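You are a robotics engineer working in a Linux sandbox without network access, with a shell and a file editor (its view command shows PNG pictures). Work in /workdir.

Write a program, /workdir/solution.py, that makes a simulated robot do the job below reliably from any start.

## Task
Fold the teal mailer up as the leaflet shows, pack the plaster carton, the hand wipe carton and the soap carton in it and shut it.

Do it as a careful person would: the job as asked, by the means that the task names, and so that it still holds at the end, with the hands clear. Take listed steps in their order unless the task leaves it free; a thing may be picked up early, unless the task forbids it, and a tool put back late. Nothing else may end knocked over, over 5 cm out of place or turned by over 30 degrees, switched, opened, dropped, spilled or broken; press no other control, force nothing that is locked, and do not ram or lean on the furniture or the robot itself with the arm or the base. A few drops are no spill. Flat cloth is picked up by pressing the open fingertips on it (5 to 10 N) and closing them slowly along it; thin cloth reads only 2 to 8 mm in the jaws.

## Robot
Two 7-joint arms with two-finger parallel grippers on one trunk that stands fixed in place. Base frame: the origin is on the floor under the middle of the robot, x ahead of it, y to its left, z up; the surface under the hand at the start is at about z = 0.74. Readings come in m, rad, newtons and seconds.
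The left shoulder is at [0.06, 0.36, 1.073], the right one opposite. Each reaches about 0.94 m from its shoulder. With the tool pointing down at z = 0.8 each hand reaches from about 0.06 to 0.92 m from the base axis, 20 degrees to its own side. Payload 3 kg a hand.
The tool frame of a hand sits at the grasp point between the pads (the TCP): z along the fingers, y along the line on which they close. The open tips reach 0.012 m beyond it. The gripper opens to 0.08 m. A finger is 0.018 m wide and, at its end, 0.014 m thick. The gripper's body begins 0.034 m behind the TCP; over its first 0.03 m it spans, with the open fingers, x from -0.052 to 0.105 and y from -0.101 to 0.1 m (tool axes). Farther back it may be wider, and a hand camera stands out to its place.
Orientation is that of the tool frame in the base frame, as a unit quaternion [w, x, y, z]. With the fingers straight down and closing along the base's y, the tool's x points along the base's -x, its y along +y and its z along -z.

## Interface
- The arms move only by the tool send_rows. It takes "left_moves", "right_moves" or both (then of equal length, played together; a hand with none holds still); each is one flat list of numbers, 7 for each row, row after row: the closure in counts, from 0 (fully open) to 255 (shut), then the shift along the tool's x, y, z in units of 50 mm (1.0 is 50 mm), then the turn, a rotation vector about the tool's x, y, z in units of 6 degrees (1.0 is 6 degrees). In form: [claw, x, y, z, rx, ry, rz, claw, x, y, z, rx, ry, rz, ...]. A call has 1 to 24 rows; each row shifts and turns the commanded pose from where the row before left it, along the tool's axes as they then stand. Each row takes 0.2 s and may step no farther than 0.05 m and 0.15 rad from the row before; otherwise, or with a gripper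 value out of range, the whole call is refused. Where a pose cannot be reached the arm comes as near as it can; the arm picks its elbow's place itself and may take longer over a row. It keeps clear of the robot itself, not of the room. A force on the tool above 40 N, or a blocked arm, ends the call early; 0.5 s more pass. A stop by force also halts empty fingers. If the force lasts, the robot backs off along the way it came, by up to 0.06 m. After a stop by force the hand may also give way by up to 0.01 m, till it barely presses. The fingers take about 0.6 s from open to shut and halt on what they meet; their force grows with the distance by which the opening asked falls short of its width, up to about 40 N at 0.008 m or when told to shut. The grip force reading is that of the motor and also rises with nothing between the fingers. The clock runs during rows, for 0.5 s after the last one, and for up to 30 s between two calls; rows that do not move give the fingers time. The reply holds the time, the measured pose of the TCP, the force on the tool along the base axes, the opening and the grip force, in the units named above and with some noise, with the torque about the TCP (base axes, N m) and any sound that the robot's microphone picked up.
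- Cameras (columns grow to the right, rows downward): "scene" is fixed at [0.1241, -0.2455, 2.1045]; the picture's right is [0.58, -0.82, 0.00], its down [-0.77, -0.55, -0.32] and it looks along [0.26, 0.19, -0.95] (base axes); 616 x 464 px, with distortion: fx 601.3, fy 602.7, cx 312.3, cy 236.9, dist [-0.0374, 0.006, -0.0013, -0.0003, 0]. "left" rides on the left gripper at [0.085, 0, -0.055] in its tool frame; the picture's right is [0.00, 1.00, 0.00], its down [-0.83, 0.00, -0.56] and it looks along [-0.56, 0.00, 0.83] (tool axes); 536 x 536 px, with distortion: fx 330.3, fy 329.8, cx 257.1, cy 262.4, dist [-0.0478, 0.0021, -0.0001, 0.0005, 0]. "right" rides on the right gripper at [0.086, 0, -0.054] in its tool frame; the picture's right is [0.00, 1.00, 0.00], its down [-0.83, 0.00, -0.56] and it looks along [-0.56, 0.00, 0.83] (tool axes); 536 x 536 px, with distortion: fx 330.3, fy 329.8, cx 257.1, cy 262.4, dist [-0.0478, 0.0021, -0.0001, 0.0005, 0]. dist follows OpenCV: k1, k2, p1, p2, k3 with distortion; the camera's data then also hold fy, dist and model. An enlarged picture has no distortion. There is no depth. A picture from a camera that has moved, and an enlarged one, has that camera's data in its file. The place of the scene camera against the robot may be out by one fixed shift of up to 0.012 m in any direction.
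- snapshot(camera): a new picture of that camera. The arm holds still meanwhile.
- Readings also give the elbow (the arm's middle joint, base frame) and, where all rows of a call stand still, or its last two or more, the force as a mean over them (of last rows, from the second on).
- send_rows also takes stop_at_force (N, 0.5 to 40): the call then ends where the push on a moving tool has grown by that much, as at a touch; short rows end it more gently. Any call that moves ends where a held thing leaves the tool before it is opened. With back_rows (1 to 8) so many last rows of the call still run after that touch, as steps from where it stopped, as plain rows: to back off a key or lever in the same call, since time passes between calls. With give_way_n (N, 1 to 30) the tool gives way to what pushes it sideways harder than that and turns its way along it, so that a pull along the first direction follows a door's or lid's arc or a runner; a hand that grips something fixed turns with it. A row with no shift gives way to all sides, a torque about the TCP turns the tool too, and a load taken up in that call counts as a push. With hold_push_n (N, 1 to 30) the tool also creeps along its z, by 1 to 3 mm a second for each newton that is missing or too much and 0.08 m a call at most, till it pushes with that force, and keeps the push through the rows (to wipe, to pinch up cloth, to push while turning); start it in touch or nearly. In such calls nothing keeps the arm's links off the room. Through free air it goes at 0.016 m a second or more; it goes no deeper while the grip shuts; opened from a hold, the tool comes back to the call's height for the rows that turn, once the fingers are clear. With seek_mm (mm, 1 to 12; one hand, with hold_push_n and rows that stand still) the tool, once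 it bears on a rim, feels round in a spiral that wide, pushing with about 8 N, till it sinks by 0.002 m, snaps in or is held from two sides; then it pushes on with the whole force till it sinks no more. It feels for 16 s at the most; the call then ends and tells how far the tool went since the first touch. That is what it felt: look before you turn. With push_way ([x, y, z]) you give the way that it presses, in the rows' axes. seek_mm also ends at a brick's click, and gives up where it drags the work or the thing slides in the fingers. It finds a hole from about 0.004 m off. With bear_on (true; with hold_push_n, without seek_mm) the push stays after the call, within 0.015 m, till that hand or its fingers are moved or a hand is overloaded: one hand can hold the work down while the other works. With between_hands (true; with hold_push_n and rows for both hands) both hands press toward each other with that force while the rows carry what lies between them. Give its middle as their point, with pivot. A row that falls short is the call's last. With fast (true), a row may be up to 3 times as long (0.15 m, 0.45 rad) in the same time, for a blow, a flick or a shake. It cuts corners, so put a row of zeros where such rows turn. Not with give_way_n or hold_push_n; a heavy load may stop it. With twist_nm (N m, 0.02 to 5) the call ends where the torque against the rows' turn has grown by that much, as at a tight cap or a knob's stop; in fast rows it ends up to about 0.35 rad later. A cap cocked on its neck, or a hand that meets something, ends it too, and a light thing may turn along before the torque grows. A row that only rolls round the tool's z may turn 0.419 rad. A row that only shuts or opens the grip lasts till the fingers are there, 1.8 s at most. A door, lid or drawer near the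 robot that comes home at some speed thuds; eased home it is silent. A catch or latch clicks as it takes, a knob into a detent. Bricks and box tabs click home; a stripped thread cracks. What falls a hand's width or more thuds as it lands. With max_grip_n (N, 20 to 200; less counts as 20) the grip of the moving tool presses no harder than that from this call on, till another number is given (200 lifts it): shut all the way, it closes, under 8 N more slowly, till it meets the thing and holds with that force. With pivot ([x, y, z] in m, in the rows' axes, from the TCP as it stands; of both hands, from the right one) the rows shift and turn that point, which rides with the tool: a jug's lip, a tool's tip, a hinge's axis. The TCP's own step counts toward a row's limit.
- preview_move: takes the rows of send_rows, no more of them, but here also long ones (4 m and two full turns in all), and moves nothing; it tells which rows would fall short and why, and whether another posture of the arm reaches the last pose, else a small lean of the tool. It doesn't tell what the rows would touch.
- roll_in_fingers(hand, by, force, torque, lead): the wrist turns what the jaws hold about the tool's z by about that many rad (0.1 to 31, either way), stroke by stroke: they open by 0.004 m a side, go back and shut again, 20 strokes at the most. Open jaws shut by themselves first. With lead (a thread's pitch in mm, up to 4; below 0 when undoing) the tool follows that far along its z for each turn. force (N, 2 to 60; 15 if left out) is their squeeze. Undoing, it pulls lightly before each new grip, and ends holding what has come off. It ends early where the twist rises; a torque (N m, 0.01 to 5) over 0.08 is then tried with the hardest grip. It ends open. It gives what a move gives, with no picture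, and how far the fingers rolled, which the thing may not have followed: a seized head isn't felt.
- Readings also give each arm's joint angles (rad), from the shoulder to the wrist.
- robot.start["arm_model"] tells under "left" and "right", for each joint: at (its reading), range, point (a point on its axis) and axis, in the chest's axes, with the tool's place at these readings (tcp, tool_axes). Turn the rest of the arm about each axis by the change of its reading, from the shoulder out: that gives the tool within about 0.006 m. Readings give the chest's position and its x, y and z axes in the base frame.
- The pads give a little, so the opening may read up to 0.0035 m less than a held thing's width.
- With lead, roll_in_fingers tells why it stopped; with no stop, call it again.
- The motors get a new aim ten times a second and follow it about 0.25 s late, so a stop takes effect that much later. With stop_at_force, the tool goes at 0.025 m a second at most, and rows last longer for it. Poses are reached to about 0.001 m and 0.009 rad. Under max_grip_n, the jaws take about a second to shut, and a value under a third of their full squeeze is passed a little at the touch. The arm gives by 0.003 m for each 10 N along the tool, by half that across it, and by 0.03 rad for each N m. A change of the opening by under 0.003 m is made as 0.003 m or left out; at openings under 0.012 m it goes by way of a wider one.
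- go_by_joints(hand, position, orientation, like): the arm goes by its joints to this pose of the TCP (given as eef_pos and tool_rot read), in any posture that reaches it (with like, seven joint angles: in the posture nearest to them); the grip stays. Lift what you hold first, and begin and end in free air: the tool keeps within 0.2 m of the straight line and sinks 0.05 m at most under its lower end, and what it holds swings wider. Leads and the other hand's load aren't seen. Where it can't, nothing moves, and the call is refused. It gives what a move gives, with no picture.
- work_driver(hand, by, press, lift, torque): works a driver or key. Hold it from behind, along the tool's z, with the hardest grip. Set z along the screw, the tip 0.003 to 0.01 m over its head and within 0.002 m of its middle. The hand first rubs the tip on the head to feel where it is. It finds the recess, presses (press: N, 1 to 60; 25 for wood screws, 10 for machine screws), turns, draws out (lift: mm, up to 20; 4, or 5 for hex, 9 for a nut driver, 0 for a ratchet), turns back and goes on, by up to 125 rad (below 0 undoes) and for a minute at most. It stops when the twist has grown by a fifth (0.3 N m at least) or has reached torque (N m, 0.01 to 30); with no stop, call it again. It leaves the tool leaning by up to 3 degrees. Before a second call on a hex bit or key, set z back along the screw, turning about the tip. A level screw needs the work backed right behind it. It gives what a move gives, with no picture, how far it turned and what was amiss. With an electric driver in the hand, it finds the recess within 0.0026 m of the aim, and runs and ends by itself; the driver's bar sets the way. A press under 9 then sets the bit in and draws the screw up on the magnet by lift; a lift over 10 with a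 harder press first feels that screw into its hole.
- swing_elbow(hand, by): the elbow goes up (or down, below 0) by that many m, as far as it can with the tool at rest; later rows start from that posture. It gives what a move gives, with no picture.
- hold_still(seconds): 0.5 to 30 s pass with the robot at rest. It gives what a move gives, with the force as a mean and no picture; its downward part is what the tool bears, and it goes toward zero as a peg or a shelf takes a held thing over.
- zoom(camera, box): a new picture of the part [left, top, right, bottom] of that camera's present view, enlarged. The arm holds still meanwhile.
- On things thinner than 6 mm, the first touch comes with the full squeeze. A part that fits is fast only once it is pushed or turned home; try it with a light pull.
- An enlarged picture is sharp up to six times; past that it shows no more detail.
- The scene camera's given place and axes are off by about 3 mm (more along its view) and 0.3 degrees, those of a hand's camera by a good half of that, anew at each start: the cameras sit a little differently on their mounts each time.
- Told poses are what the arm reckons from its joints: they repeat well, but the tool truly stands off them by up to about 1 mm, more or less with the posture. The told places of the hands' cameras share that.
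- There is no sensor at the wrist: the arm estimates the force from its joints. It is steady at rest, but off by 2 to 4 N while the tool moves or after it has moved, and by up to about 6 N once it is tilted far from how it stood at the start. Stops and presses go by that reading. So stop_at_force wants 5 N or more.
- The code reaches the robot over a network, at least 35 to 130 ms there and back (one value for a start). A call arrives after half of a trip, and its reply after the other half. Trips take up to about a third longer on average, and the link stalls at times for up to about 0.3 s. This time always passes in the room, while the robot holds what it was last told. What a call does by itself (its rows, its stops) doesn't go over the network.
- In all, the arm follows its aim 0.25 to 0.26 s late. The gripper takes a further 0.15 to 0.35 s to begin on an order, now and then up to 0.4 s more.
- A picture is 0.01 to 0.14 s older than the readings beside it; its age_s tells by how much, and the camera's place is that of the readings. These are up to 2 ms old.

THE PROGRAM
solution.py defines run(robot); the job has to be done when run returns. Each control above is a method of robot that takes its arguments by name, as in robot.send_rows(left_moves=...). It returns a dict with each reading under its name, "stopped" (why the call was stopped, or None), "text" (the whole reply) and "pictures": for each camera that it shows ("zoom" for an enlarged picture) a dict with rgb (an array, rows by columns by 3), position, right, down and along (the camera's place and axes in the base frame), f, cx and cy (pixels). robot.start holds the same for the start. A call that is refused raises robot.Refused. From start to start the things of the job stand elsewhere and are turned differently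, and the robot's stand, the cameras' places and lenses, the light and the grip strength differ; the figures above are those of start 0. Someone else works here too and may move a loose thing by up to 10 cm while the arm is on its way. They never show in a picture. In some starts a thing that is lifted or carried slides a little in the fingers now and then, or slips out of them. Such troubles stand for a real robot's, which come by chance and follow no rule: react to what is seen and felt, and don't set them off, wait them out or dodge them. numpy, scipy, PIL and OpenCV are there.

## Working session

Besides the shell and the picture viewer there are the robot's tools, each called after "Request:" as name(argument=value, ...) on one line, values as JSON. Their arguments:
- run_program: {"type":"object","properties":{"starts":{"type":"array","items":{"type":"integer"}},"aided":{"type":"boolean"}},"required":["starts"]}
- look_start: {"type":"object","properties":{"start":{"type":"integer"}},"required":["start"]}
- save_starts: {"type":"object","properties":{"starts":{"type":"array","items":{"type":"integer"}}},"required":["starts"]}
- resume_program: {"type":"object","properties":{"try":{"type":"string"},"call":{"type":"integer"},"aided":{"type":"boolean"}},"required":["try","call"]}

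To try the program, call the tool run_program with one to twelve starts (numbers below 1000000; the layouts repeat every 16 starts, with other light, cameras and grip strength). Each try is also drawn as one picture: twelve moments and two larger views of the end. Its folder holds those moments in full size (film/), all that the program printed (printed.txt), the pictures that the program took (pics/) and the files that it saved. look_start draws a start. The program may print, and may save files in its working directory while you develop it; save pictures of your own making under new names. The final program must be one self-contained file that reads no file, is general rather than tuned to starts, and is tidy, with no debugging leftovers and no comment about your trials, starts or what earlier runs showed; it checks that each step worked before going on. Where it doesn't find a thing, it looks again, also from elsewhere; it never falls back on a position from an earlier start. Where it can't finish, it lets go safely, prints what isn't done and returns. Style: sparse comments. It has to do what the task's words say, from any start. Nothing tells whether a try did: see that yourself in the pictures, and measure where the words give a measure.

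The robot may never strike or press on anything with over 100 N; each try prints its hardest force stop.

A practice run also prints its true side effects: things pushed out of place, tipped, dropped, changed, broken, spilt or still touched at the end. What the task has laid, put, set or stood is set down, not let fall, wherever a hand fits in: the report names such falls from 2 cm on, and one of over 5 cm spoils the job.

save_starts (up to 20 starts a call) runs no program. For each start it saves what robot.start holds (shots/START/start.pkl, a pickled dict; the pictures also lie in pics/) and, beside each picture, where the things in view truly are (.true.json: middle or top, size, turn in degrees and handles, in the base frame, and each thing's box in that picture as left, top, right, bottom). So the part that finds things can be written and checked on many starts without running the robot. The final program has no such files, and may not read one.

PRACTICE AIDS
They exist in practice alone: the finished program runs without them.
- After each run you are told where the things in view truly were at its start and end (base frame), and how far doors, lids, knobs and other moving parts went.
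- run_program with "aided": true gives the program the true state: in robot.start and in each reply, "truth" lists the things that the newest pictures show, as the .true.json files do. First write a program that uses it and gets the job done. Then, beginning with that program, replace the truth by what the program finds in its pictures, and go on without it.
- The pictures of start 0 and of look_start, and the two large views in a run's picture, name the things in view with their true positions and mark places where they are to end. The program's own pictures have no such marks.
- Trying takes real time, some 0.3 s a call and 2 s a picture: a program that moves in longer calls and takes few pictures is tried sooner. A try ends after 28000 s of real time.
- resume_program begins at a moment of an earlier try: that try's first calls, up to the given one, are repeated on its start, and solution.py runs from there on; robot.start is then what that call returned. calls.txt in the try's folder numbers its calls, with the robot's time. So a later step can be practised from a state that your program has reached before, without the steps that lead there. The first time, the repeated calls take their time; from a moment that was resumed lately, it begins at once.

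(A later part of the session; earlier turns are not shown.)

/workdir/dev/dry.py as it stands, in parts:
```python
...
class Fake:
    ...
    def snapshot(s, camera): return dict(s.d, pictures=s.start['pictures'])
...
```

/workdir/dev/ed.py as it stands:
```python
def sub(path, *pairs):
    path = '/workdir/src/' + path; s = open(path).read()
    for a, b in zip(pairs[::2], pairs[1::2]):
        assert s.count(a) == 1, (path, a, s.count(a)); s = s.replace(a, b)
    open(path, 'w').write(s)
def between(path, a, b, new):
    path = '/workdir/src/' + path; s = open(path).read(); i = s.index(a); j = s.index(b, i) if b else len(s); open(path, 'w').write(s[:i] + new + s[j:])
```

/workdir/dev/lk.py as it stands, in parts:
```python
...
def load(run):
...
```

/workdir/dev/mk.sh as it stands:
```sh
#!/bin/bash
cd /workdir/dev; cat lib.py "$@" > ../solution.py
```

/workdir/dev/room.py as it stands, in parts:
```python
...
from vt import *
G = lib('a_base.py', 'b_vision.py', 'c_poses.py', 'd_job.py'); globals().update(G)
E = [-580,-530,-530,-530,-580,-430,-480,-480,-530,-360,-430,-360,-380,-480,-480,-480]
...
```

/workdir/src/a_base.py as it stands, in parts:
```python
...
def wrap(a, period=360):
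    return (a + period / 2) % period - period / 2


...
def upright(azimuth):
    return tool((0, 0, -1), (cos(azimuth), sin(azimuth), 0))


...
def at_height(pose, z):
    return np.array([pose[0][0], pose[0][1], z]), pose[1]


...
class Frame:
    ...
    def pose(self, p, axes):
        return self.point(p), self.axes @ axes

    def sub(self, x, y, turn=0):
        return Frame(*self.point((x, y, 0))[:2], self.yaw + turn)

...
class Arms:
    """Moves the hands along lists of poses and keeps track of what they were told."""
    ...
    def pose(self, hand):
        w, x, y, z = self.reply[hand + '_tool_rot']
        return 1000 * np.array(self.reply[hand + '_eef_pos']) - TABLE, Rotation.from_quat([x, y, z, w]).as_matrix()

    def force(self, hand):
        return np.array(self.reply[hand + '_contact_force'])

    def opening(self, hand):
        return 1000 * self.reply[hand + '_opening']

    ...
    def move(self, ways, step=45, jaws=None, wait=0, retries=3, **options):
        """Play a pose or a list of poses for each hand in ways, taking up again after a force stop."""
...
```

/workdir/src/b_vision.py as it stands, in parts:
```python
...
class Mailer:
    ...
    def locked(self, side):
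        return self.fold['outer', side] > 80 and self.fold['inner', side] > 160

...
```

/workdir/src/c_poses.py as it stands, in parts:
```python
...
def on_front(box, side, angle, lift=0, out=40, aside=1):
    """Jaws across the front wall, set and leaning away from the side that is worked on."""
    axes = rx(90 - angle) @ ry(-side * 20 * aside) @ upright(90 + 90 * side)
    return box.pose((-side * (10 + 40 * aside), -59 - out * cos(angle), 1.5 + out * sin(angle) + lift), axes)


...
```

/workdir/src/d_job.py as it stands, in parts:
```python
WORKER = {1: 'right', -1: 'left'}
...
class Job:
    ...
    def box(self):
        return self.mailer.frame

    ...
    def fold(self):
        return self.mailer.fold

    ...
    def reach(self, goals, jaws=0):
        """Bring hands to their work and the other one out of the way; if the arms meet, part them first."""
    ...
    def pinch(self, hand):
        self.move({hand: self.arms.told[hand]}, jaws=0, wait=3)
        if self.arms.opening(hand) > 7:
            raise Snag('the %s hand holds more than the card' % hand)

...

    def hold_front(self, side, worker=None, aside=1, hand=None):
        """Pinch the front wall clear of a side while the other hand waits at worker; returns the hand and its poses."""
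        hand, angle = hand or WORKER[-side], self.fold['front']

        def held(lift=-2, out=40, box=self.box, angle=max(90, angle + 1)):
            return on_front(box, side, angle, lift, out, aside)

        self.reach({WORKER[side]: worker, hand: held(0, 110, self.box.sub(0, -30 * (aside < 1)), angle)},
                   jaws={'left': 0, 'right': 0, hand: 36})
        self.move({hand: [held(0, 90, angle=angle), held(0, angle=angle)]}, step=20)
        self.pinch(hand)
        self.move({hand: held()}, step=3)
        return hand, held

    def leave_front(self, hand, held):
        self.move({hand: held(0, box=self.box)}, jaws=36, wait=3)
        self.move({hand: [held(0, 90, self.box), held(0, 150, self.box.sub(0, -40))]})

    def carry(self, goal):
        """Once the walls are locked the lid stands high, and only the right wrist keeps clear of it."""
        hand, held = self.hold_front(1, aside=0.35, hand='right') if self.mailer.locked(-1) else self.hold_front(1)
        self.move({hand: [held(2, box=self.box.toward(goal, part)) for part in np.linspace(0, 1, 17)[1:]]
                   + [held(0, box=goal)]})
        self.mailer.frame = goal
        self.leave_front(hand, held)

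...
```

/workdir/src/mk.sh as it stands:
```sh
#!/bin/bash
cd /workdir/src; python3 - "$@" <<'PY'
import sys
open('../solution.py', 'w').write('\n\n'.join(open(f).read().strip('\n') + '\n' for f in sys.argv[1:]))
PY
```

Request:
run_program(starts=[104,109,110,132])

```text
start 104: the program ran to its end; ended at 958 s after 428 calls; force stops 0; side effects: none; picture: runs/087_start104/film.png
truly, at the start (base frame, m): teal mailer middle [0.533, -0.065, 0.741], turned 48.0 degrees; plaster carton middle [0.389, -0.408, 0.748], turned 109.0 degrees; teal mailer inside top [0.53, -0.062, 0.743], turned 48.0 degrees; hand wipe carton middle [0.491, -0.402, 0.748], turned -72.0 degrees; soap carton middle [0.397, 0.225, 0.748], turned 8.0 degrees; teal mailer right lid wing middle [0.477, 0.135, 0.741], turned to 0.0 degrees (shut 90.0, open 0.0); teal mailer back wall middle [0.467, -0.005, 0.741], turned to -0.0 degrees (shut 90.0, open 0.0); teal mailer right back ear middle [0.551, 0.085, 0.741], turned to 0.0 degrees (shut 90.0, open 0.0); teal mailer lid middle [0.403, 0.053, 0.741], turned to -0.0 degrees (shut 90.0, open 0.0); teal mailer right outer wall middle [0.62, 0.032, 0.741], turned to -0.0 degrees (shut 90.0, open 0.0); teal mailer tuck flap middle [0.342, 0.108, 0.741], turned to -0.0 degrees (shut 90.0, open 0.0); teal mailer right wall top middle [0.642, 0.056, 0.741], turned to 0.0 degrees (shut 90.0, open 0.0); teal mailer left lid wing middle [0.328, -0.029, 0.741], turned to 0.0 degrees (shut 90.0, open 0.0); teal mailer right inner wall middle [0.663, 0.079, 0.741], turned to 0.0 degrees (shut 90.0, open 0.0); teal mailer left back ear middle [0.385, -0.098, 0.741], turned to 0.0 degrees (shut 90.0, open 0.0); teal mailer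 left inner wall middle [0.402, -0.209, 0.741], turned to 0.0 degrees (shut 90.0, open 0.0)
truly, at the end (base frame, m): teal mailer middle [0.542, -0.111, 0.741], turned -90.0 degrees; plaster carton middle [0.535, -0.051, 0.751], turned 179.0 degrees; teal mailer inside top [0.546, -0.111, 0.743], turned -90.0 degrees; hand wipe carton middle [0.545, -0.098, 0.751], turned -1.0 degrees; soap carton middle [0.543, -0.152, 0.751], turned 0.0 degrees; teal mailer tuck flap middle [0.589, -0.111, 0.933], turned to 44.8 degrees (shut 90.0, open 0.0); teal mailer left lid wing middle [0.583, -0.022, 0.859], turned to 92.1 degrees (shut 90.0, open 0.0); teal mailer right lid wing middle [0.582, -0.2, 0.859], turned to 91.7 degrees (shut 90.0, open 0.0); teal mailer lid middle [0.604, -0.111, 0.857], turned to -2.8 degrees (shut 90.0, open 0.0); teal mailer left wall top middle [0.542, -0.013, 0.8], turned to 90.0 degrees (shut 90.0, open 0.0); teal mailer right wall top middle [0.542, -0.208, 0.8], turned to 87.8 degrees (shut 90.0, open 0.0); teal mailer left outer wall middle [0.542, -0.01, 0.771], turned to 89.5 degrees (shut 90.0, open 0.0); teal mailer left inner wall middle [0.542, -0.017, 0.771], turned to 89.3 degrees (shut 90.0, open 0.0); teal mailer right outer wall middle [0.542, -0.212, 0.771], turned to 89.5 degrees (shut 90.0, open 0.0); teal mailer right inner wall middle [0.542, -0.205, 0.771], turned to 91.5 degrees (shut 90.0, open 0.0); teal mailer left front ear middle [0.509, -0.013, 0.769], turned to 89.5 degrees (shut 90.0, open 0.0)
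truly, parts that move: teal mailer right lid wing turns from 90 (shut) to 0 (open) degrees: 0 at the start, 0 to 155.1 on the way, 91.7 at the end; teal mailer back wall turns from 90 (shut) to 0 (open) degrees: -0 at the start, -0.4 to 131.6 on the way, 90 at the end; teal mailer right back ear turns from 90 (shut) to 0 (open) degrees: 0 at the start, 0 to 146.9 on the way, 89.5 at the end; teal mailer lid turns from 90 (shut) to 0 (open) degrees: -0 at the start, -46.3 to 5.6 on the way, -2.8 at the end; teal mailer right outer wall turns from 90 (shut) to 0 (open) degrees: -0 at the start, -0 to 90.4 on the way, 89.5 at the end; teal mailer tuck flap turns from 90 (shut) to 0 (open) degrees: -0 at the start, -0 to 115.5 on the way, 44.8 at the end; teal mailer right wall top turns from 90 (shut) to 0 (open) degrees: 0 at the start, -0.1 to 90.5 on the way, 87.8 at the end; teal mailer left lid wing turns from 90 (shut) to 0 (open) degrees: 0 at the start, 0 to 155.9 on the way, 92.1 at the end
turning the mailer: the right hand fell short
turning the mailer: the right hand fell short
turning the mailer: the right hand fell short
trouble: turning the mailer
turning the mailer: the right hand fell short
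turning the mailer: the right hand fell short
turning the mailer: the right hand fell short
trouble: turning the mailer
turning the mailer: the right hand fell short
turning the mailer: the right hand fell short
turning the mailer: the right hand fell short
trouble: turning the mailer
not done: shutting the lid

start 109: the program ran to its end; ended at 694 s after 262 calls; force stops 0; side effects: none; picture: runs/087_start109/film.png
truly, at the start (base frame, m): teal mailer middle [0.502, -0.188, 0.741], turned -4.0 degrees; plaster carton middle [0.44, -0.409, 0.748], turned 51.0 degrees; teal mailer inside top [0.502, -0.184, 0.743], turned -4.0 degrees; hand wipe carton middle [0.551, -0.38, 0.748], turned -34.0 degrees; soap carton middle [0.475, 0.256, 0.748], turned -96.0 degrees; teal mailer lid middle [0.513, -0.014, 0.741], turned to -0.0 degrees (shut 90.0, open 0.0); teal mailer tuck flap middle [0.519, 0.069, 0.741], turned to -0.0 degrees (shut 90.0, open 0.0); teal mailer right lid wing middle [0.624, -0.02, 0.741], turned to 0.0 degrees (shut 90.0, open 0.0); teal mailer back wall middle [0.508, -0.1, 0.741], turned to -0.0 degrees (shut 90.0, open 0.0); teal mailer left lid wing middle [0.403, -0.006, 0.741], turned to 0.0 degrees (shut 90.0, open 0.0); teal mailer right back ear middle [0.631, -0.11, 0.741], turned to 0.0 degrees (shut 90.0, open 0.0); teal mailer left back ear middle [0.384, -0.093, 0.741], turned to 0.0 degrees (shut 90.0, open 0.0); teal mailer right outer wall middle [0.632, -0.196, 0.741], turned to -0.0 degrees (shut 90.0, open 0.0); teal mailer left front ear middle [0.373, -0.266, 0.741], turned to -0.0 degrees (shut 90.0, open 0.0); teal mailer right wall top middle [0.664, -0.199, 0.741], turned to 0.0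 degrees (shut 90.0, open 0.0); teal mailer front wall middle [0.496, -0.276, 0.741], turned to 0.0 degrees (shut 90.0, open 0.0)
truly, at the end (base frame, m): teal mailer middle [0.456, -0.074, 0.792], turned -94.0 degrees; plaster carton middle [0.391, -0.421, 0.748], turned 0.0 degrees; teal mailer inside top [0.46, -0.074, 0.789], turned -94.0 degrees; hand wipe carton middle [0.67, -0.437, 0.748], turned 0.0 degrees; soap carton middle [0.39, 0.258, 0.748], turned 0.0 degrees; teal mailer right wall top middle [0.489, -0.213, 0.817], turned to 47.4 degrees (shut 90.0, open 0.0); teal mailer right front ear middle [0.457, -0.173, 0.837], turned to 87.6 degrees (shut 90.0, open 0.0); teal mailer right inner wall middle [0.501, -0.185, 0.822], turned to 65.1 degrees (shut 90.0, open 0.0); teal mailer right outer wall middle [0.468, -0.194, 0.803], turned to 51.8 degrees (shut 90.0, open 0.0); teal mailer left inner wall middle [0.471, 0.12, 0.794], turned to 0.5 degrees (shut 90.0, open 0.0); teal mailer left wall top middle [0.468, 0.088, 0.793], turned to 0.8 degrees (shut 90.0, open 0.0); teal mailer left front ear middle [0.47, 0.026, 0.838], turned to 83.4 degrees (shut 90.0, open 0.0); teal mailer right back ear middle [0.5, -0.178, 0.773], turned to 83.1 degrees (shut 90.0, open 0.0); teal mailer front wall middle [0.45, -0.074, 0.859], turned to 85.9 degrees (shut 90.0, open 0.0); teal mailer left outer wall middle [0.465, 0.056, 0.793], turned to 1.1 degrees (shut 90.0, open 0.0); teal mailer right lid wing middle [0.593, -0.194, 0.748], turned to 0.0 degrees (shut 90.0, open 0.0)
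truly, parts that move: teal mailer lid turns from 90 (shut) to 0 (open) degrees: -0 at the start, -46.2 to 5.7 on the way, -19.8 at the end; teal mailer tuck flap turns from 90 (shut) to 0 (open) degrees: -0 at the start, -0 to 115.4 on the way, 43.1 at the end; teal mailer right lid wing turns from 90 (shut) to 0 (open) degrees: 0 at the start, 0 to 0.1 on the way, 0 at the end; teal mailer back wall turns from 90 (shut) to 0 (open) degrees: -0 at the start, -0.3 to 133.1 on the way, 73.6 at the end; teal mailer left lid wing turns from 90 (shut) to 0 (open) degrees: 0 at the start, 0 to 0.9 on the way, 0.8 at the end; teal mailer right back ear turns from 90 (shut) to 0 (open) degrees: 0 at the start, 0 to 145 on the way, 83.1 at the end; teal mailer left back ear turns from 90 (shut) to 0 (open) degrees: 0 at the start, -0.1 to 149.3 on the way, 84.4 at the end; teal mailer right outer wall turns from 90 (shut) to 0 (open) degrees: -0 at the start, -0 to 90.4 on the way, 51.8 at the end
locking the right side wall: stopped in row 5 (right hand): the held thing left the tool; the commanded pose is now the measured one
trouble: finding the mailer
trouble: finding the mailer
trouble: finding the mailer
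not done: rolling the side walls over, packing the cartons, folding the wings in, shutting the lid

start 110: the program ran to its end; ended at 1007 s after 445 calls; force stops 2, the hardest at 40 N; side effects: none; picture: runs/087_start110/film.png
truly, at the start (base frame, m): teal mailer middle [0.499, 0.003, 0.741], turned -126.0 degrees; plaster carton middle [0.698, -0.302, 0.748], turned -149.0 degrees; teal mailer inside top [0.502, 0.001, 0.743], turned -126.0 degrees; hand wipe carton middle [0.509, -0.393, 0.748], turned 152.0 degrees; soap carton middle [0.516, 0.302, 0.748], turned -92.0 degrees; teal mailer left inner wall middle [0.613, 0.16, 0.741], turned to 0.0 degrees (shut 90.0, open 0.0); teal mailer left wall top middle [0.594, 0.134, 0.741], turned to 0.0 degrees (shut 90.0, open 0.0); teal mailer left outer wall middle [0.575, 0.108, 0.741], turned to -0.0 degrees (shut 90.0, open 0.0); teal mailer left front ear middle [0.501, 0.154, 0.741], turned to -0.0 degrees (shut 90.0, open 0.0); teal mailer left back ear middle [0.641, 0.052, 0.741], turned to 0.0 degrees (shut 90.0, open 0.0); teal mailer right lid wing middle [0.575, -0.19, 0.741], turned to 0.0 degrees (shut 90.0, open 0.0); teal mailer right back ear middle [0.496, -0.148, 0.741], turned to 0.0 degrees (shut 90.0, open 0.0); teal mailer front wall middle [0.428, 0.055, 0.741], turned to 0.0 degrees (shut 90.0, open 0.0); teal mailer right inner wall middle [0.384, -0.153, 0.741], turned to 0.0 degrees (shut 90.0, open 0.0); teal mailer right wall top middle [0.403, -0.128, 0.741], turned to 0.0 degrees (shut 90.0, open 0.0); teal mailer left lid wing middle [0.706, -0.011, 0.741], turned to 0.0 degrees (shut 90.0, open 0.0)
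truly, at the end (base frame, m): teal mailer middle [0.544, -0.077, 0.741], turned -84.0 degrees; plaster carton middle [0.532, -0.02, 0.751], turned -177.0 degrees; teal mailer inside top [0.548, -0.077, 0.743], turned -84.0 degrees; hand wipe carton middle [0.555, -0.065, 0.751], turned -177.0 degrees; soap carton middle [0.555, -0.117, 0.751], turned 6.0 degrees; teal mailer tuck flap middle [0.592, -0.072, 0.933], turned to 44.1 degrees (shut 90.0, open 0.0); teal mailer left lid wing middle [0.576, 0.015, 0.859], turned to 91.5 degrees (shut 90.0, open 0.0); teal mailer right lid wing middle [0.593, -0.162, 0.859], turned to 91.5 degrees (shut 90.0, open 0.0); teal mailer lid middle [0.606, -0.071, 0.857], turned to -3.3 degrees (shut 90.0, open 0.0); teal mailer left wall top middle [0.534, 0.02, 0.8], turned to 89.7 degrees (shut 90.0, open 0.0); teal mailer right wall top middle [0.553, -0.174, 0.8], turned to 88.9 degrees (shut 90.0, open 0.0); teal mailer left outer wall middle [0.534, 0.023, 0.771], turned to 89.5 degrees (shut 90.0, open 0.0); teal mailer left inner wall middle [0.534, 0.016, 0.771], turned to 89.6 degrees (shut 90.0, open 0.0); teal mailer right outer wall middle [0.554, -0.178, 0.771], turned to 89.5 degrees (shut 90.0, open 0.0); teal mailer right front ear middle [0.521, -0.177, 0.769], turned to 89.5 degrees (shut 90.0, open 0.0); teal mailer right inner wall middle [0.553, -0.171, 0.771], turned to 90.4 degrees (shut 90.0, open 0.0)
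truly, parts that move: teal mailer left inner wall turns from 90 (shut) to 0 (open) degrees: 0 at the start, 0 to 103.5 on the way, 89.6 at the end; teal mailer left wall top turns from 90 (shut) to 0 (open) degrees: 0 at the start, -0.1 to 99.3 on the way, 89.7 at the end; teal mailer left outer wall turns from 90 (shut) to 0 (open) degrees: -0 at the start, -0 to 90.4 on the way, 89.5 at the end; teal mailer left front ear turns from 90 (shut) to 0 (open) degrees: -0 at the start, -35.6 to 148.8 on the way, 89.5 at the end; teal mailer left back ear turns from 90 (shut) to 0 (open) degrees: 0 at the start, 0 to 150.3 on the way, 89.5 at the end; teal mailer right lid wing turns from 90 (shut) to 0 (open) degrees: 0 at the start, 0 to 154.9 on the way, 91.5 at the end; teal mailer right back ear turns from 90 (shut) to 0 (open) degrees: 0 at the start, 0 to 144.8 on the way, 89.5 at the end; teal mailer front wall turns from 90 (shut) to 0 (open) degrees: 0 at the start, 0 to 148.7 on the way, 90.5 at the end
turning the mailer: the right hand fell short
turning the mailer: the right hand fell short
turning the mailer: the right hand fell short
trouble: turning the mailer
turning the mailer: the right hand fell short
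turning the mailer: the right hand fell short
turning the mailer: the right hand fell short
trouble: turning the mailer
turning the mailer: the right hand fell short
turning the mailer: the right hand fell short
turning the mailer: the right hand fell short
trouble: turning the mailer
not done: shutting the lid

start 132: the program ran to its end; ended at 961 s after 403 calls; force stops 0; side effects: rp plasters was dropped, not set down; plaster carton was let fall 7 cm into its place; picture: runs/087_start132/film.png
truly, at the start (base frame, m): teal mailer middle [0.492, -0.251, 0.741], turned -71.0 degrees; plaster carton middle [0.437, -0.51, 0.748], turned -141.0 degrees; teal mailer inside top [0.496, -0.25, 0.743], turned -71.0 degrees; hand wipe carton middle [0.335, -0.358, 0.748], turned 128.0 degrees; soap carton middle [0.343, 0.065, 0.748], turned 94.0 degrees; teal mailer left inner wall middle [0.429, -0.068, 0.741], turned to 0.0 degrees (shut 90.0, open 0.0); teal mailer left wall top middle [0.44, -0.098, 0.741], turned to 0.0 degrees (shut 90.0, open 0.0); teal mailer left back ear middle [0.534, -0.106, 0.741], turned to 0.0 degrees (shut 90.0, open 0.0); teal mailer left outer wall middle [0.45, -0.128, 0.741], turned to -0.0 degrees (shut 90.0, open 0.0); teal mailer left lid wing middle [0.622, -0.089, 0.741], turned to 0.0 degrees (shut 90.0, open 0.0); teal mailer left front ear middle [0.37, -0.163, 0.741], turned to -0.0 degrees (shut 90.0, open 0.0); teal mailer back wall middle [0.576, -0.223, 0.741], turned to -0.0 degrees (shut 90.0, open 0.0); teal mailer right front ear middle [0.45, -0.396, 0.741], turned to -0.0 degrees (shut 90.0, open 0.0); teal mailer lid middle [0.657, -0.195, 0.741], turned to -0.0 degrees (shut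 90.0, open 0.0); teal mailer front wall middle [0.409, -0.28, 0.741], turned to 0.0 degrees (shut 90.0, open 0.0); teal mailer tuck flap middle [0.736, -0.168, 0.741], turned to -0.0 degrees (shut 90.0, open 0.0)
truly, at the end (base frame, m): teal mailer middle [0.532, -0.111, 0.741], turned -90.0 degrees; plaster carton middle [0.538, -0.053, 0.751], turned -180.0 degrees; teal mailer inside top [0.536, -0.111, 0.743], turned -90.0 degrees; hand wipe carton middle [0.537, -0.1, 0.751], turned 180.0 degrees; soap carton middle [0.534, -0.151, 0.751], turned 180.0 degrees; teal mailer tuck flap middle [0.578, -0.112, 0.934], turned to 41.5 degrees (shut 90.0, open 0.0); teal mailer left lid wing middle [0.571, -0.023, 0.859], turned to 93.5 degrees (shut 90.0, open 0.0); teal mailer right lid wing middle [0.571, -0.2, 0.859], turned to 92.7 degrees (shut 90.0, open 0.0); teal mailer lid middle [0.592, -0.112, 0.857], turned to -2.4 degrees (shut 90.0, open 0.0); teal mailer left wall top middle [0.532, -0.014, 0.8], turned to 89.8 degrees (shut 90.0, open 0.0); teal mailer right wall top middle [0.531, -0.209, 0.8], turned to 88.3 degrees (shut 90.0, open 0.0); teal mailer left outer wall middle [0.532, -0.01, 0.771], turned to 89.5 degrees (shut 90.0, open 0.0); teal mailer left inner wall middle [0.532, -0.017, 0.771], turned to 89.5 degrees (shut 90.0, open 0.0); teal mailer right outer wall middle [0.531, -0.212, 0.771], turned to 89.5 degrees (shut 90.0, open 0.0); teal mailer left front ear middle [0.499, -0.014, 0.769], turned to 89.5 degrees (shut 90.0, open 0.0); teal mailer right inner wall middle [0.531, -0.205, 0.771], turned to 91.0 degrees (shut 90.0, open 0.0)
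truly, parts that move: teal mailer left inner wall turns from 90 (shut) to 0 (open) degrees: 0 at the start, 0 to 107.6 on the way, 89.5 at the end; teal mailer left wall top turns from 90 (shut) to 0 (open) degrees: 0 at the start, -0.1 to 99.2 on the way, 89.8 at the end; teal mailer left back ear turns from 90 (shut) to 0 (open) degrees: 0 at the start, -0.5 to 148.9 on the way, 89.5 at the end; teal mailer left outer wall turns from 90 (shut) to 0 (open) degrees: -0 at the start, -0 to 90.4 on the way, 89.5 at the end; teal mailer left lid wing turns from 90 (shut) to 0 (open) degrees: 0 at the start, 0 to 157.9 on the way, 93.5 at the end; teal mailer left front ear turns from 90 (shut) to 0 (open) degrees: -0 at the start, -26.7 to 151.2 on the way, 89.5 at the end; teal mailer back wall turns from 90 (shut) to 0 (open) degrees: -0 at the start, -0.3 to 134.4 on the way, 90.3 at the end; teal mailer right front ear turns from 90 (shut) to 0 (open) degrees: -0 at the start, -26.7 to 146.9 on the way, 89.5 at the end
packing the plaster carton: stopped in row 1 (right hand): the held thing left the tool; the commanded pose is now the measured one
turning the mailer: the right hand fell short
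turning the mailer: the right hand fell short
turning the mailer: the right hand fell short
trouble: turning the mailer
turning the mailer: the right hand fell short
turning the mailer: the right hand fell short
turning the mailer: the right hand fell short
trouble: turning the mailer
turning the mailer: the right hand fell short
turning the mailer: the right hand fell short
turning the mailer: the right hand fell short
trouble: turning the mailer
not done: shutting the lid
```

```bash
cd /workdir; ls runs/087_start109 runs/087_start109/film; tail -50 runs/087_start109/calls.txt | tr '\n' ';' | cut -c1-1500; echo; ls runs/087_start109/pics | tail -32 | tr '\n' ' '; echo; sed -n '/^2[2-5][0-9] /p' runs/087_start132/calls.txt | tr '\n' ';'
```

```text
runs/087_start109:
calls.txt
film
film.png
pics
printed.txt
solution.py

runs/087_start109/film:
00_0s.png
01_30s.png
02_53s.png
03_84s.png
04_114s.png
05_153s.png
06_196s.png
07_254s.png
08_327s.png
09_430s.png
10_582s.png
11_694s.png
213 444.0 s send_rows;214 447.2 s send_rows;215 450.1 s send_rows;216 451.9 s send_rows;217 455.5 s send_rows;218 457.4 s send_rows;219 458.4 s send_rows;220 460.1 s send_rows;221 461.6 s hold_still;222 463.2 s send_rows;223 465.6 s send_rows;224 467.1 s hold_still;225 468.9 s send_rows;226 472.9 s send_rows;227 476.0 s send_rows;228 476.1 s snapshot;229 476.3 s snapshot;230 507.9 s send_rows;231 508.0 s snapshot;232 508.2 s snapshot;233 513.0 s send_rows;234 513.1 s snapshot;235 513.3 s snapshot;236 545.5 s send_rows;237 545.5 s snapshot;238 545.7 s snapshot;239 550.0 s send_rows;240 550.1 s snapshot;241 550.3 s snapshot;242 581.8 s send_rows;243 581.9 s snapshot;244 582.1 s snapshot;245 586.8 s send_rows;246 586.9 s snapshot;247 587.1 s snapshot;248 619.2 s send_rows;249 619.3 s snapshot;250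 619.5 s snapshot;251 623.9 s send_rows;252 624.0 s snapshot;253 624.2 s snapshot;254 655.9 s send_rows;255 656.0 s snapshot;256 656.2 s snapshot;257 661.2 s send_rows;258 661.3 s snapshot;259 661.5 s snapshot;260 693.6 s send_rows;261 693.6 s snapshot;262 693.9 s snapshot;

281_left.json 281_left.png 282_right.json 282_right.png 285_left.json 285_left.png 286_right.json 286_right.png 288_left.json 288_left.png 289_right.json 289_right.png 292_left.json 292_left.png 293_right.json 293_right.png 295_left.json 295_left.png 296_right.json 296_right.png 299_left.json 299_left.png 300_right.json 300_right.png 302_left.json 302_left.png 303_right.json 303_right.png 306_left.json 306_left.png 307_right.json 307_right.png 
220 520.8 s send_rows;221 522.6 s send_rows;222 526.2 s send_rows;223 528.3 s send_rows;224 529.3 s send_rows;225 531.4 s send_rows;226 533.3 s send_rows;227 535.5 s send_rows;228 538.0 s send_rows;229 539.4 s send_rows;230 540.9 s send_rows;231 542.4 s send_rows;232 543.9 s send_rows;233 546.8 s send_rows;234 546.9 s snapshot;235 547.2 s snapshot;236 553.3 s send_rows;237 553.5 s snapshot;238 554.9 s send_rows;239 555.1 s snapshot;240 557.1 s send_rows;241 558.5 s send_rows;242 560.8 s send_rows;243 561.8 s send_rows;244 566.0 s send_rows;245 566.1 s snapshot;246 567.0 s send_rows;247 568.6 s hold_still;248 572.0 s send_rows;249 575.6 s send_rows;250 575.8 s snapshot;251 576.0 s snapshot;252 582.2 s send_rows;253 584.1 s send_rows;254 586.7 s send_rows;255 587.8 s send_rows;256 589.2 s send_rows;257 592.2 s send_rows;258 592.4 s snapshot;259 594.1 s send_rows;
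```

View /workdir/runs/087_start109/film.png

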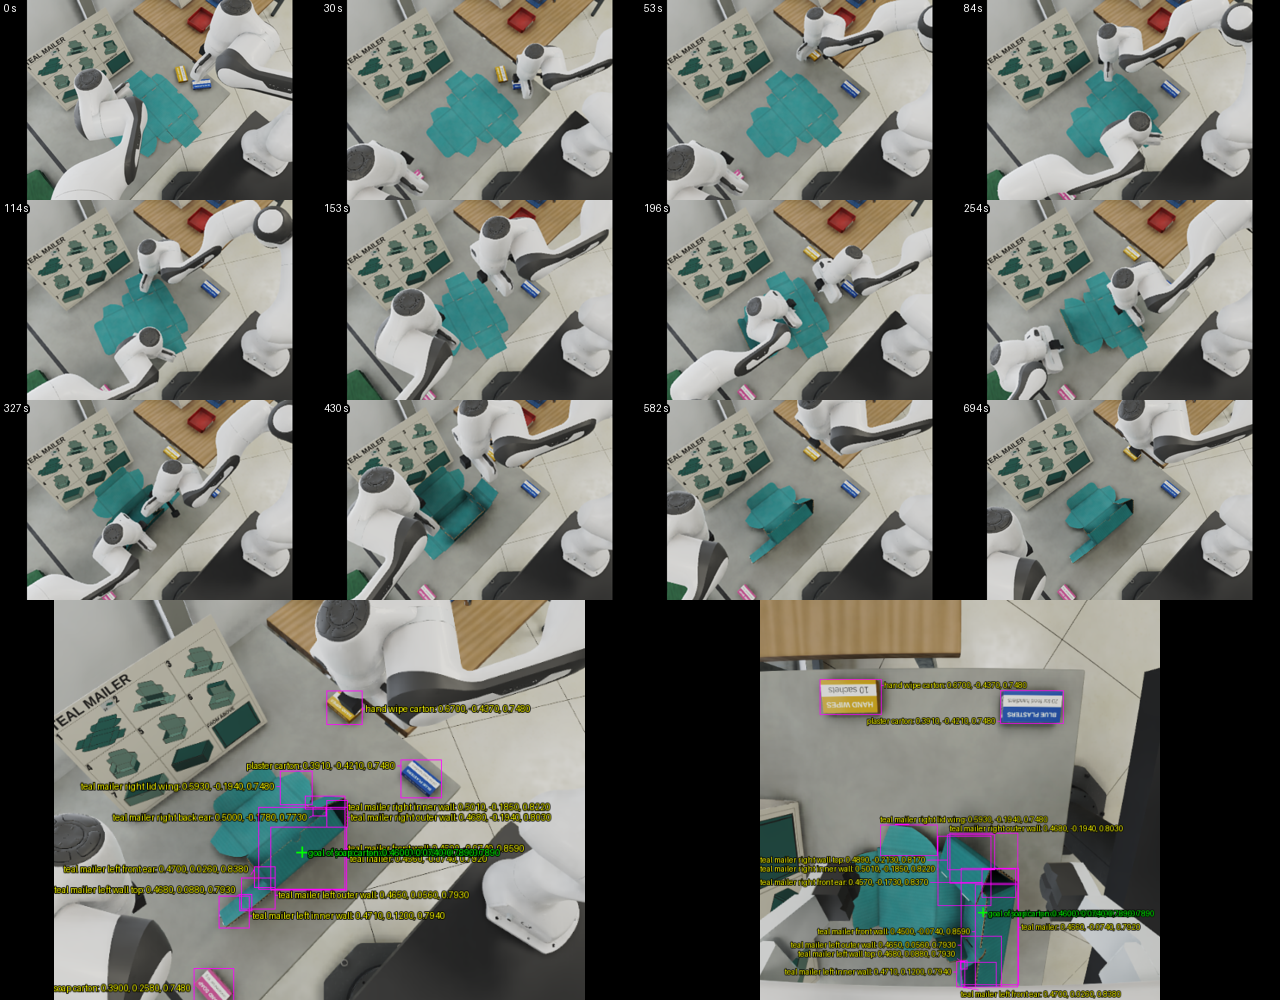

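```bash
cd /workdir; python3 - <<'EOF'
import glob, cv2, numpy as np, json
fs = sorted(glob.glob('runs/087_start132/pics/*.png')); 
import re
calls = [l.split() for l in open('runs/087_start132/calls.txt') if 'snapshot' in l]
fs = fs[len(fs) - len(calls):]
m = {int(c[0]): f for c, f in zip(calls, fs)}
ks = [k for k in m if 236 < k < 285]; print(ks)
sel = [239, 245, 250] + [k for k in ks if k > 255 and json.load(open(m[k][:-3] + 'json'))['position'][2] < 0.92 and json.load(open(m[k][:-3] + 'json'))['position'][2] > 0.885][:1]
print(sel); cv2.imwrite('tmp/a.png', np.hstack([cv2.resize(cv2.imread(m[k]), (400, 400)) for k in sel]))
EOF
```

```text
[237, 239, 245, 250, 251, 258, 260, 266, 273, 274, 277, 279, 281, 283]
[239, 245, 250, 266]
```

View /workdir/tmp/a.png

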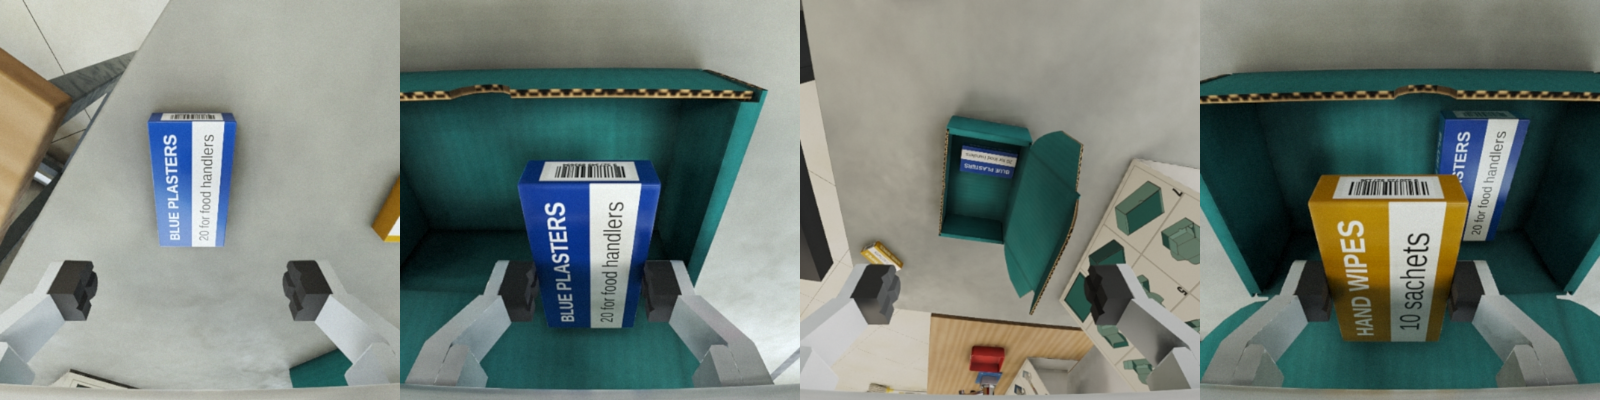

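```bash
cd /workdir; python3 - <<'EOF'
import sys; sys.path.insert(0,'dev')
from ed import *
between('d_job.py', '    def hold_front(', '    def leave_front(', '''    def hold_front(self, side, worker=None, aside=1):
        """Pinch the front wall with the hand that does not work on this side; returns the hand and its poses."""
        hand, angle = WORKER[-side], self.fold['front']

        def held(lift=-2, out=40, box=self.box, angle=max(90, angle + 1)):
            return on_front(box, side, angle, lift, out, aside)

        self.reach({hand: held(0, 110, self.box.sub(0, -30 * (aside < 1)), angle), WORKER[side]: worker},
                   jaws={hand: 36, WORKER[side]: 0})
        self.move({hand: [held(0, 90, angle=angle), held(0, angle=angle)]}, step=20)
        self.pinch(hand)
        self.move({hand: held()}, step=3)
        return hand, held

''')
sub('d_job.py', '''        """Once the walls are locked the lid stands high, and only the right wrist keeps clear of it."""
        hand, held = self.hold_front(1, aside=0.35, hand='right') if self.mailer.locked(-1) else self.hold_front(1)
''', '''        hand, held = self.hold_front(1, aside=0.35 if self.mailer.locked(-1) else 1)
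''')
EOF
cat > src/x_raw.py <<'EOF'
def run(robot):
    print(robot.start['text'][:900])
    A = Arms(robot); h = 'right'
    A.move({h: at_height(A.told[h], 95)}, jaws=80, wait=3)
    T = {t['name']: t for t in robot.snapshot(camera=h)['truth']}; t = T['plaster carton']; print(t['centre'], t['yaw'])
    p = np.array([1000 * t['centre'][0], 1000 * t['centre'][1], 0]); R = upright(180 + wrap(t['yaw'] - 180, 180))
    A.move({h: (p + [0, 0, 70], R)}, jaws=56, wait=3); A.move({h: (p + [0, 0, 35], R)}, step=10); A.move({h: (p + [0, 0, 26], R)}, step=3); print(A.pose(h)[0], A.force(h))
    A.move({h: A.told[h]}, jaws=0, wait=3); print(A.opening(h), A.reply['right_grasp_force'])
    A.move({h: (p + [0, 0, 50], R)}, step=5); print(A.opening(h), [t['centre'] for t in robot.snapshot(camera=h)['truth'] if 'plaster' in t['name']])
    A.move({h: (p + [0, 0, 27], R)}, step=5); A.move({h: A.told[h]}, jaws=56, wait=3); A.move({h: (p + [0, 0, 150], R)})
EOF
src/mk.sh a_base.py x_raw.py
```

```text
(no output)
```

Request:
resume_program(try="087_start132", call=246, aided=true)

```text
start 132: the program ran to its end; ended at 582 s after 11 calls; force stops 0; side effects: none; picture: runs/088_start132/film.png
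truly, at the start (base frame, m): teal mailer middle [0.492, -0.251, 0.741], turned -71.0 degrees; plaster carton middle [0.437, -0.51, 0.748], turned -141.0 degrees; teal mailer inside top [0.496, -0.25, 0.743], turned -71.0 degrees; hand wipe carton middle [0.335, -0.358, 0.748], turned 128.0 degrees; soap carton middle [0.343, 0.065, 0.748], turned 94.0 degrees; teal mailer left inner wall middle [0.429, -0.068, 0.741], turned to 0.0 degrees (shut 90.0, open 0.0); teal mailer left wall top middle [0.44, -0.098, 0.741], turned to 0.0 degrees (shut 90.0, open 0.0); teal mailer left back ear middle [0.534, -0.106, 0.741], turned to 0.0 degrees (shut 90.0, open 0.0); teal mailer left outer wall middle [0.45, -0.128, 0.741], turned to -0.0 degrees (shut 90.0, open 0.0); teal mailer left lid wing middle [0.622, -0.089, 0.741], turned to 0.0 degrees (shut 90.0, open 0.0); teal mailer left front ear middle [0.37, -0.163, 0.741], turned to -0.0 degrees (shut 90.0, open 0.0); teal mailer back wall middle [0.576, -0.223, 0.741], turned to -0.0 degrees (shut 90.0, open 0.0); teal mailer right front ear middle [0.45, -0.396, 0.741], turned to -0.0 degrees (shut 90.0, open 0.0); teal mailer lid middle [0.657, -0.195, 0.741], turned to -0.0 degrees (shut 90.0, open 0.0); teal mailer front wall middle [0.409, -0.28, 0.741], turned to 0.0 degrees (shut 90.0, open 0.0); teal mailer tuck flap middle [0.736, -0.168, 0.741], turned to -0.0 degrees (shut 90.0, open 0.0)
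truly, at the end (base frame, m): teal mailer middle [0.526, -0.11, 0.741], turned -90.0 degrees; plaster carton middle [0.533, -0.072, 0.751], turned 180.0 degrees; teal mailer inside top [0.53, -0.109, 0.743], turned -90.0 degrees; hand wipe carton middle [0.335, -0.358, 0.748], turned 128.0 degrees; soap carton middle [0.388, 0.171, 0.748], turned -180.0 degrees; teal mailer lid middle [0.607, -0.109, 0.853], turned to -21.1 degrees (shut 90.0, open 0.0); teal mailer tuck flap middle [0.619, -0.109, 0.93], turned to 42.3 degrees (shut 90.0, open 0.0); teal mailer left wall top middle [0.525, -0.012, 0.8], turned to 90.1 degrees (shut 90.0, open 0.0); teal mailer left lid wing middle [0.607, 0.002, 0.854], turned to 0.1 degrees (shut 90.0, open 0.0); teal mailer left inner wall middle [0.525, -0.016, 0.771], turned to 89.2 degrees (shut 90.0, open 0.0); teal mailer left outer wall middle [0.525, -0.008, 0.771], turned to 89.5 degrees (shut 90.0, open 0.0); teal mailer back wall middle [0.585, -0.109, 0.771], turned to 89.2 degrees (shut 90.0, open 0.0); teal mailer left back ear middle [0.559, -0.012, 0.77], turned to 89.5 degrees (shut 90.0, open 0.0); teal mailer left front ear middle [0.493, -0.012, 0.769], turned to 89.5 degrees (shut 90.0, open 0.0); teal mailer front wall middle [0.467, -0.11, 0.77], turned to 90.3 degrees (shut 90.0, open 0.0); teal mailer right wall top middle [0.526, -0.207, 0.8], turned to 88.7 degrees (shut 90.0, open 0.0)
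truly, parts that move: teal mailer left inner wall turns from 90 (shut) to 0 (open) degrees: 0 at the start, 0 to 107.6 on the way, 89.2 at the end; teal mailer left wall top turns from 90 (shut) to 0 (open) degrees: 0 at the start, -0.1 to 99.2 on the way, 90.1 at the end; teal mailer left back ear turns from 90 (shut) to 0 (open) degrees: 0 at the start, -0.5 to 148.9 on the way, 89.5 at the end; teal mailer left outer wall turns from 90 (shut) to 0 (open) degrees: -0 at the start, -0 to 90.4 on the way, 89.5 at the end; teal mailer left lid wing turns from 90 (shut) to 0 (open) degrees: 0 at the start, 0 to 0.1 on the way, 0.1 at the end; teal mailer left front ear turns from 90 (shut) to 0 (open) degrees: -0 at the start, -26.7 to 151.2 on the way, 89.5 at the end; teal mailer back wall turns from 90 (shut) to 0 (open) degrees: -0 at the start, -0.3 to 134.4 on the way, 89.2 at the end; teal mailer right front ear turns from 90 (shut) to 0 (open) degrees: -0 at the start, -26.7 to 146.9 on the way, 89.5 at the end
clock: 567.0
left_eef_pos: [0.4496, 0.2878, 1.0398]
left_tool_rot: [-0.002, 0.642, 0.766, -0.001]
left_contact_force: [0.0, 1.2, 0.8]
left_wrist_torque: [0.09, 0.26, -0.14]
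left_opening: 0.0799
left_grasp_force: 0.0
left_joint angles: [-1.627, 1.131, 2.026, 2.506, -0.955, 1.468, -0.447]
left_elbow: [0.119, 0.6341, 1.2401]
right_eef_pos: [0.5304, -0.0725, 0.8361]
right_tool_rot: [0.001, 0.0, 1.0, 0.0]
right_contact_force: [-0.4, 0.9, -0.2]
right_wrist_torque: [-0.13, -0.19, 0.05]
right_opening: 0.0
right_grasp_force: 20.2
right_joint angles: [-0.684, 1.171, 1.319, 2.107, -1.333, 1.164, 1.321]
right_elbow: [0.342, -0.487, 1.177]
right joints allow a turn about the tool's z of: [2.269, -4.887]
chest position: [-0.0003, 0.0001, 1.073]
chest axes: [[1.0, 0.0, 0.0], [0.0, 1.0, 0.0001], [0.0, -0.0001, 1.0]]
stopped in row 1 (right hand): the held thing left the tool; the commanded pose is now t
[0.533, -0.072, 0.751] -180.0
[532.9 -71.3  26.3] [ 0.9 -0.5  3.2]
44.2 25.4
44.2 [[0.532, -0.071, 0.775]]
```

```bash
cd /workdir; cat > src/x_raw.py <<'EOF'
def run(robot):
    r = robot.start; print([l for l in r['text'].split('\n') if any(k in l for k in ('pos', 'contact', 'opening', 'grasp', 'stopped', 'heard'))])
    T = {}
    for c in ('scene', 'right', 'left'): T.update({t['name']: t for t in robot.snapshot(camera=c)['truth']})
    print([(n[12:], t.get('now'), t.get('tilt')) if n != 'teal mailer' else (t['centre'], t['tilt']) for n, t in T.items() if 'teal' in n])
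EOF
src/mk.sh a_base.py x_raw.py; sed -n '/^20[0-9] \|^21[0-3] /p' runs/087_start109/calls.txt | tr '\n' ';'; grep -E "roll_side|lock_side|hold_tuck" runs/086_start22/moves.txt | head -17 | cut -c1-175
```

```text
200 413.9 s send_rows;201 415.9 s send_rows;202 417.9 s send_rows;203 421.4 s send_rows;204 423.8 s send_rows;205 425.2 s send_rows;206 426.6 s send_rows;207 428.1 s send_rows;208 429.8 s send_rows;209 429.9 s snapshot;210 430.2 s snapshot;211 440.5 s send_rows;212 441.9 s send_rows;213 444.0 s send_rows;217 t450 hold_tuck:1181 l[-50 192 229] e1.0 F[1 1 0] o60 r[246  -5 103] e1.1 F[ 1 -1  0] o0  M[0 1] -0 t0
218 t451 hold_tuck:1182 l[-50 176 164] e1.2 F[-1  0  0] o60 r[246  -5 103] e1.2 F[-1  1 -2] o0  M[0 1] -0 t0
219 t454 hold_tuck:1183 l[-50 176 164] e1.1 F[-1  0  0] o3 r[246  -5 103] e1.1 F[-1  1 -2] o0  M[0 1] -0 t0
220 t457 hold_tuck:1184 l[-50  86 193] e1.6 F[ 1  0 -2] o3 r[246  -5 103] e1.0 F[ 2 -1 -2] o0 T=59 L=-18 B=82 M[ 0 -8] 0 t1
221 t460 roll_side:1197 r[171  -5 104] e2.1 F[ 0  0 -1] o0 ro=59 M[ 0 -7] -0 t1
222 t462 roll_side:1199 r[192  -5  95] e1.6 F[ 0 -1 -2] o46 ri=8 M[ 0 -7] -0 t1
223 t465 roll_side:1200 r[85 -5 79] e2.7 F[1 0 2] o46 ri=84 ro=90 rbe=90 rfe=90 M[-2 -8] -0 t0
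224 t467 lock_side:1217 r[84 -4 38] e2.6 F[-1  0  2] o46 ri=137 B=84 M[ 0 -7] 0 t0
225 t468 lock_side:1218 r[84 -4 32] e2.8 F[-1  1  1] o46 ri=141 M[ 0 -5] -0 t0
226 t470 lock_side:1219 r[97 -5 32] e2.7 F[0 0 2] o9 ri=180 B=86 M[-1 -5] -0 t0
227 t472 lock_side:1222 r[97 -5 32] e3.3 F[ 1 -2  5] o9  M[-1 -5] -0 t0
228 t474 lock_side:1223 r[97 -5 30] e10.3 F[ 3 -5 24] o9  M[-1 -5] -0 t0
229 t477 lock_side:1224 r[95 -5 27] e8.0 F[ 1 -5 15] o26 T=57 L=-20 M[-1 -3] -0 t0 | heard: click, click
230 t479 lock_side:1233 r[ 97  -5 120] e1.9 F[-1  2 -1] o26 B=88 M[0 0] -0 t0
231 t480 roll_side:1204 l[-49  85 193] e1.3 F[ 1  0 -1] o60 r[ 97  -5 120] e2.1 F[-2  1 -1] o26 T=46 M[0 0] -0 t0
232 t482 roll_side:1205 l[-50  47 246] e1.8 F[ 1  1 -1] o60 r[ 97  -5 120] e2.0 F[-1  0  0] o26  M[0 0] -0 t0
256 t531 roll_side:1197 l[-173   -4  102] e0.9 F[-1  0  0] o0 r[ 48 -58  42] e3.4 F[ 0 -1  4] o3 lo=58 lfe=88 M[0 1] -0 t0
```

Request:
resume_program(try="087_start109", call=220, aided=true)

```text
start 109: the program ran to its end; ended at 460 s after 3 calls; force stops 0; side effects: refill box flap is still touched; refill box right side is still touched; refill box right inner is still touched; picture: runs/089_start109/film.png
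truly, at the start (base frame, m): teal mailer middle [0.502, -0.188, 0.741], turned -4.0 degrees; plaster carton middle [0.44, -0.409, 0.748], turned 51.0 degrees; teal mailer inside top [0.502, -0.184, 0.743], turned -4.0 degrees; hand wipe carton middle [0.551, -0.38, 0.748], turned -34.0 degrees; soap carton middle [0.475, 0.256, 0.748], turned -96.0 degrees; teal mailer lid middle [0.513, -0.014, 0.741], turned to -0.0 degrees (shut 90.0, open 0.0); teal mailer tuck flap middle [0.519, 0.069, 0.741], turned to -0.0 degrees (shut 90.0, open 0.0); teal mailer right lid wing middle [0.624, -0.02, 0.741], turned to 0.0 degrees (shut 90.0, open 0.0); teal mailer back wall middle [0.508, -0.1, 0.741], turned to -0.0 degrees (shut 90.0, open 0.0); teal mailer left lid wing middle [0.403, -0.006, 0.741], turned to 0.0 degrees (shut 90.0, open 0.0); teal mailer right back ear middle [0.631, -0.11, 0.741], turned to 0.0 degrees (shut 90.0, open 0.0); teal mailer left back ear middle [0.384, -0.093, 0.741], turned to 0.0 degrees (shut 90.0, open 0.0); teal mailer right outer wall middle [0.632, -0.196, 0.741], turned to -0.0 degrees (shut 90.0, open 0.0); teal mailer left front ear middle [0.373, -0.266, 0.741], turned to -0.0 degrees (shut 90.0, open 0.0); teal mailer right wall top middle [0.664, -0.199, 0.741], turned to 0.0 degrees (shut 90.0, open 0.0); teal mailer front wall middle [0.496, -0.276, 0.741], turned to 0.0 degrees (shut 90.0, open 0.0)
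truly, at the end (base frame, m): teal mailer middle [0.528, -0.079, 0.743], turned -90.0 degrees; plaster carton middle [0.391, -0.421, 0.748], turned 0.0 degrees; teal mailer inside top [0.532, -0.079, 0.744], turned -90.0 degrees; hand wipe carton middle [0.67, -0.437, 0.748], turned 0.0 degrees; soap carton middle [0.39, 0.258, 0.748], turned 0.0 degrees; teal mailer right outer wall middle [0.527, -0.18, 0.772], turned to 90.0 degrees (shut 90.0, open 0.0); teal mailer right inner wall middle [0.527, -0.173, 0.775], turned to 111.7 degrees (shut 90.0, open 0.0); teal mailer right front ear middle [0.492, -0.176, 0.773], turned to 89.6 degrees (shut 90.0, open 0.0); teal mailer right wall top middle [0.527, -0.176, 0.803], turned to 68.3 degrees (shut 90.0, open 0.0); teal mailer right back ear middle [0.562, -0.176, 0.772], turned to 89.6 degrees (shut 90.0, open 0.0); teal mailer tuck flap middle [0.619, -0.078, 0.927], turned to 56.4 degrees (shut 90.0, open 0.0); teal mailer lid middle [0.612, -0.078, 0.853], turned to -18.0 degrees (shut 90.0, open 0.0); teal mailer left lid wing middle [0.613, 0.032, 0.854], turned to 0.8 degrees (shut 90.0, open 0.0); teal mailer front wall middle [0.467, -0.079, 0.772], turned to 85.9 degrees (shut 90.0, open 0.0); teal mailer back wall middle [0.589, -0.079, 0.771], turned to 86.3 degrees (shut 90.0, open 0.0); teal mailer right lid wing middle [0.612, -0.189, 0.855], turned to 0.1 degrees (shut 90.0, open 0.0)
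truly, parts that move: teal mailer lid turns from 90 (shut) to 0 (open) degrees: -0 at the start, -46.2 to 5.7 on the way, -18 at the end; teal mailer tuck flap turns from 90 (shut) to 0 (open) degrees: -0 at the start, -0 to 115.4 on the way, 56.4 at the end; teal mailer right lid wing turns from 90 (shut) to 0 (open) degrees: 0 at the start, 0 to 0.1 on the way, 0.1 at the end; teal mailer back wall turns from 90 (shut) to 0 (open) degrees: -0 at the start, -0.3 to 133.1 on the way, 86.3 at the end; teal mailer left lid wing turns from 90 (shut) to 0 (open) degrees: 0 at the start, 0 to 0.9 on the way, 0.8 at the end; teal mailer right back ear turns from 90 (shut) to 0 (open) degrees: 0 at the start, 0 to 145 on the way, 89.6 at the end; teal mailer left back ear turns from 90 (shut) to 0 (open) degrees: 0 at the start, -0.1 to 149.3 on the way, 84.6 at the end; teal mailer right outer wall turns from 90 (shut) to 0 (open) degrees: -0 at the start, -0 to 90.4 on the way, 90 at the end
['left_eef_pos: [0.6144, -0.0294, 0.9339]', 'left_contact_force: [0.8, -2.1, -0.6]', 'left_opening: 0.0028', 'left_grasp_force: 29.9', 'right_eef_pos: [0.5223, -0.1757, 0.7715]', 'right_contact_force: [-1.2, 0.6, 1.1]', 'right_opening: 0.009', 'right_grasp_force: 29.9', 'chest position: [0.0, 0.0002, 1.0731]', 'stopped in row 5 (right hand): the held thing left the tool; the commanded pose is now the measured one']
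[([0.528, -0.079, 0.743], 1), ('inside', None, None), ('right outer wall', 90.0, None), ('right inner wall', 111.7, None), ('right front ear', 89.6, None), ('right wall top', 68.3, None), ('right back ear', 89.6, None), ('tuck flap', 56.4, None), ('lid', -18.0, None), ('left lid wing', 0.8, None), ('front wall', 85.9, None), ('back wall', 86.3, None), ('right lid wing', 0.1, None), ('left back ear', 84.6, None)]
```

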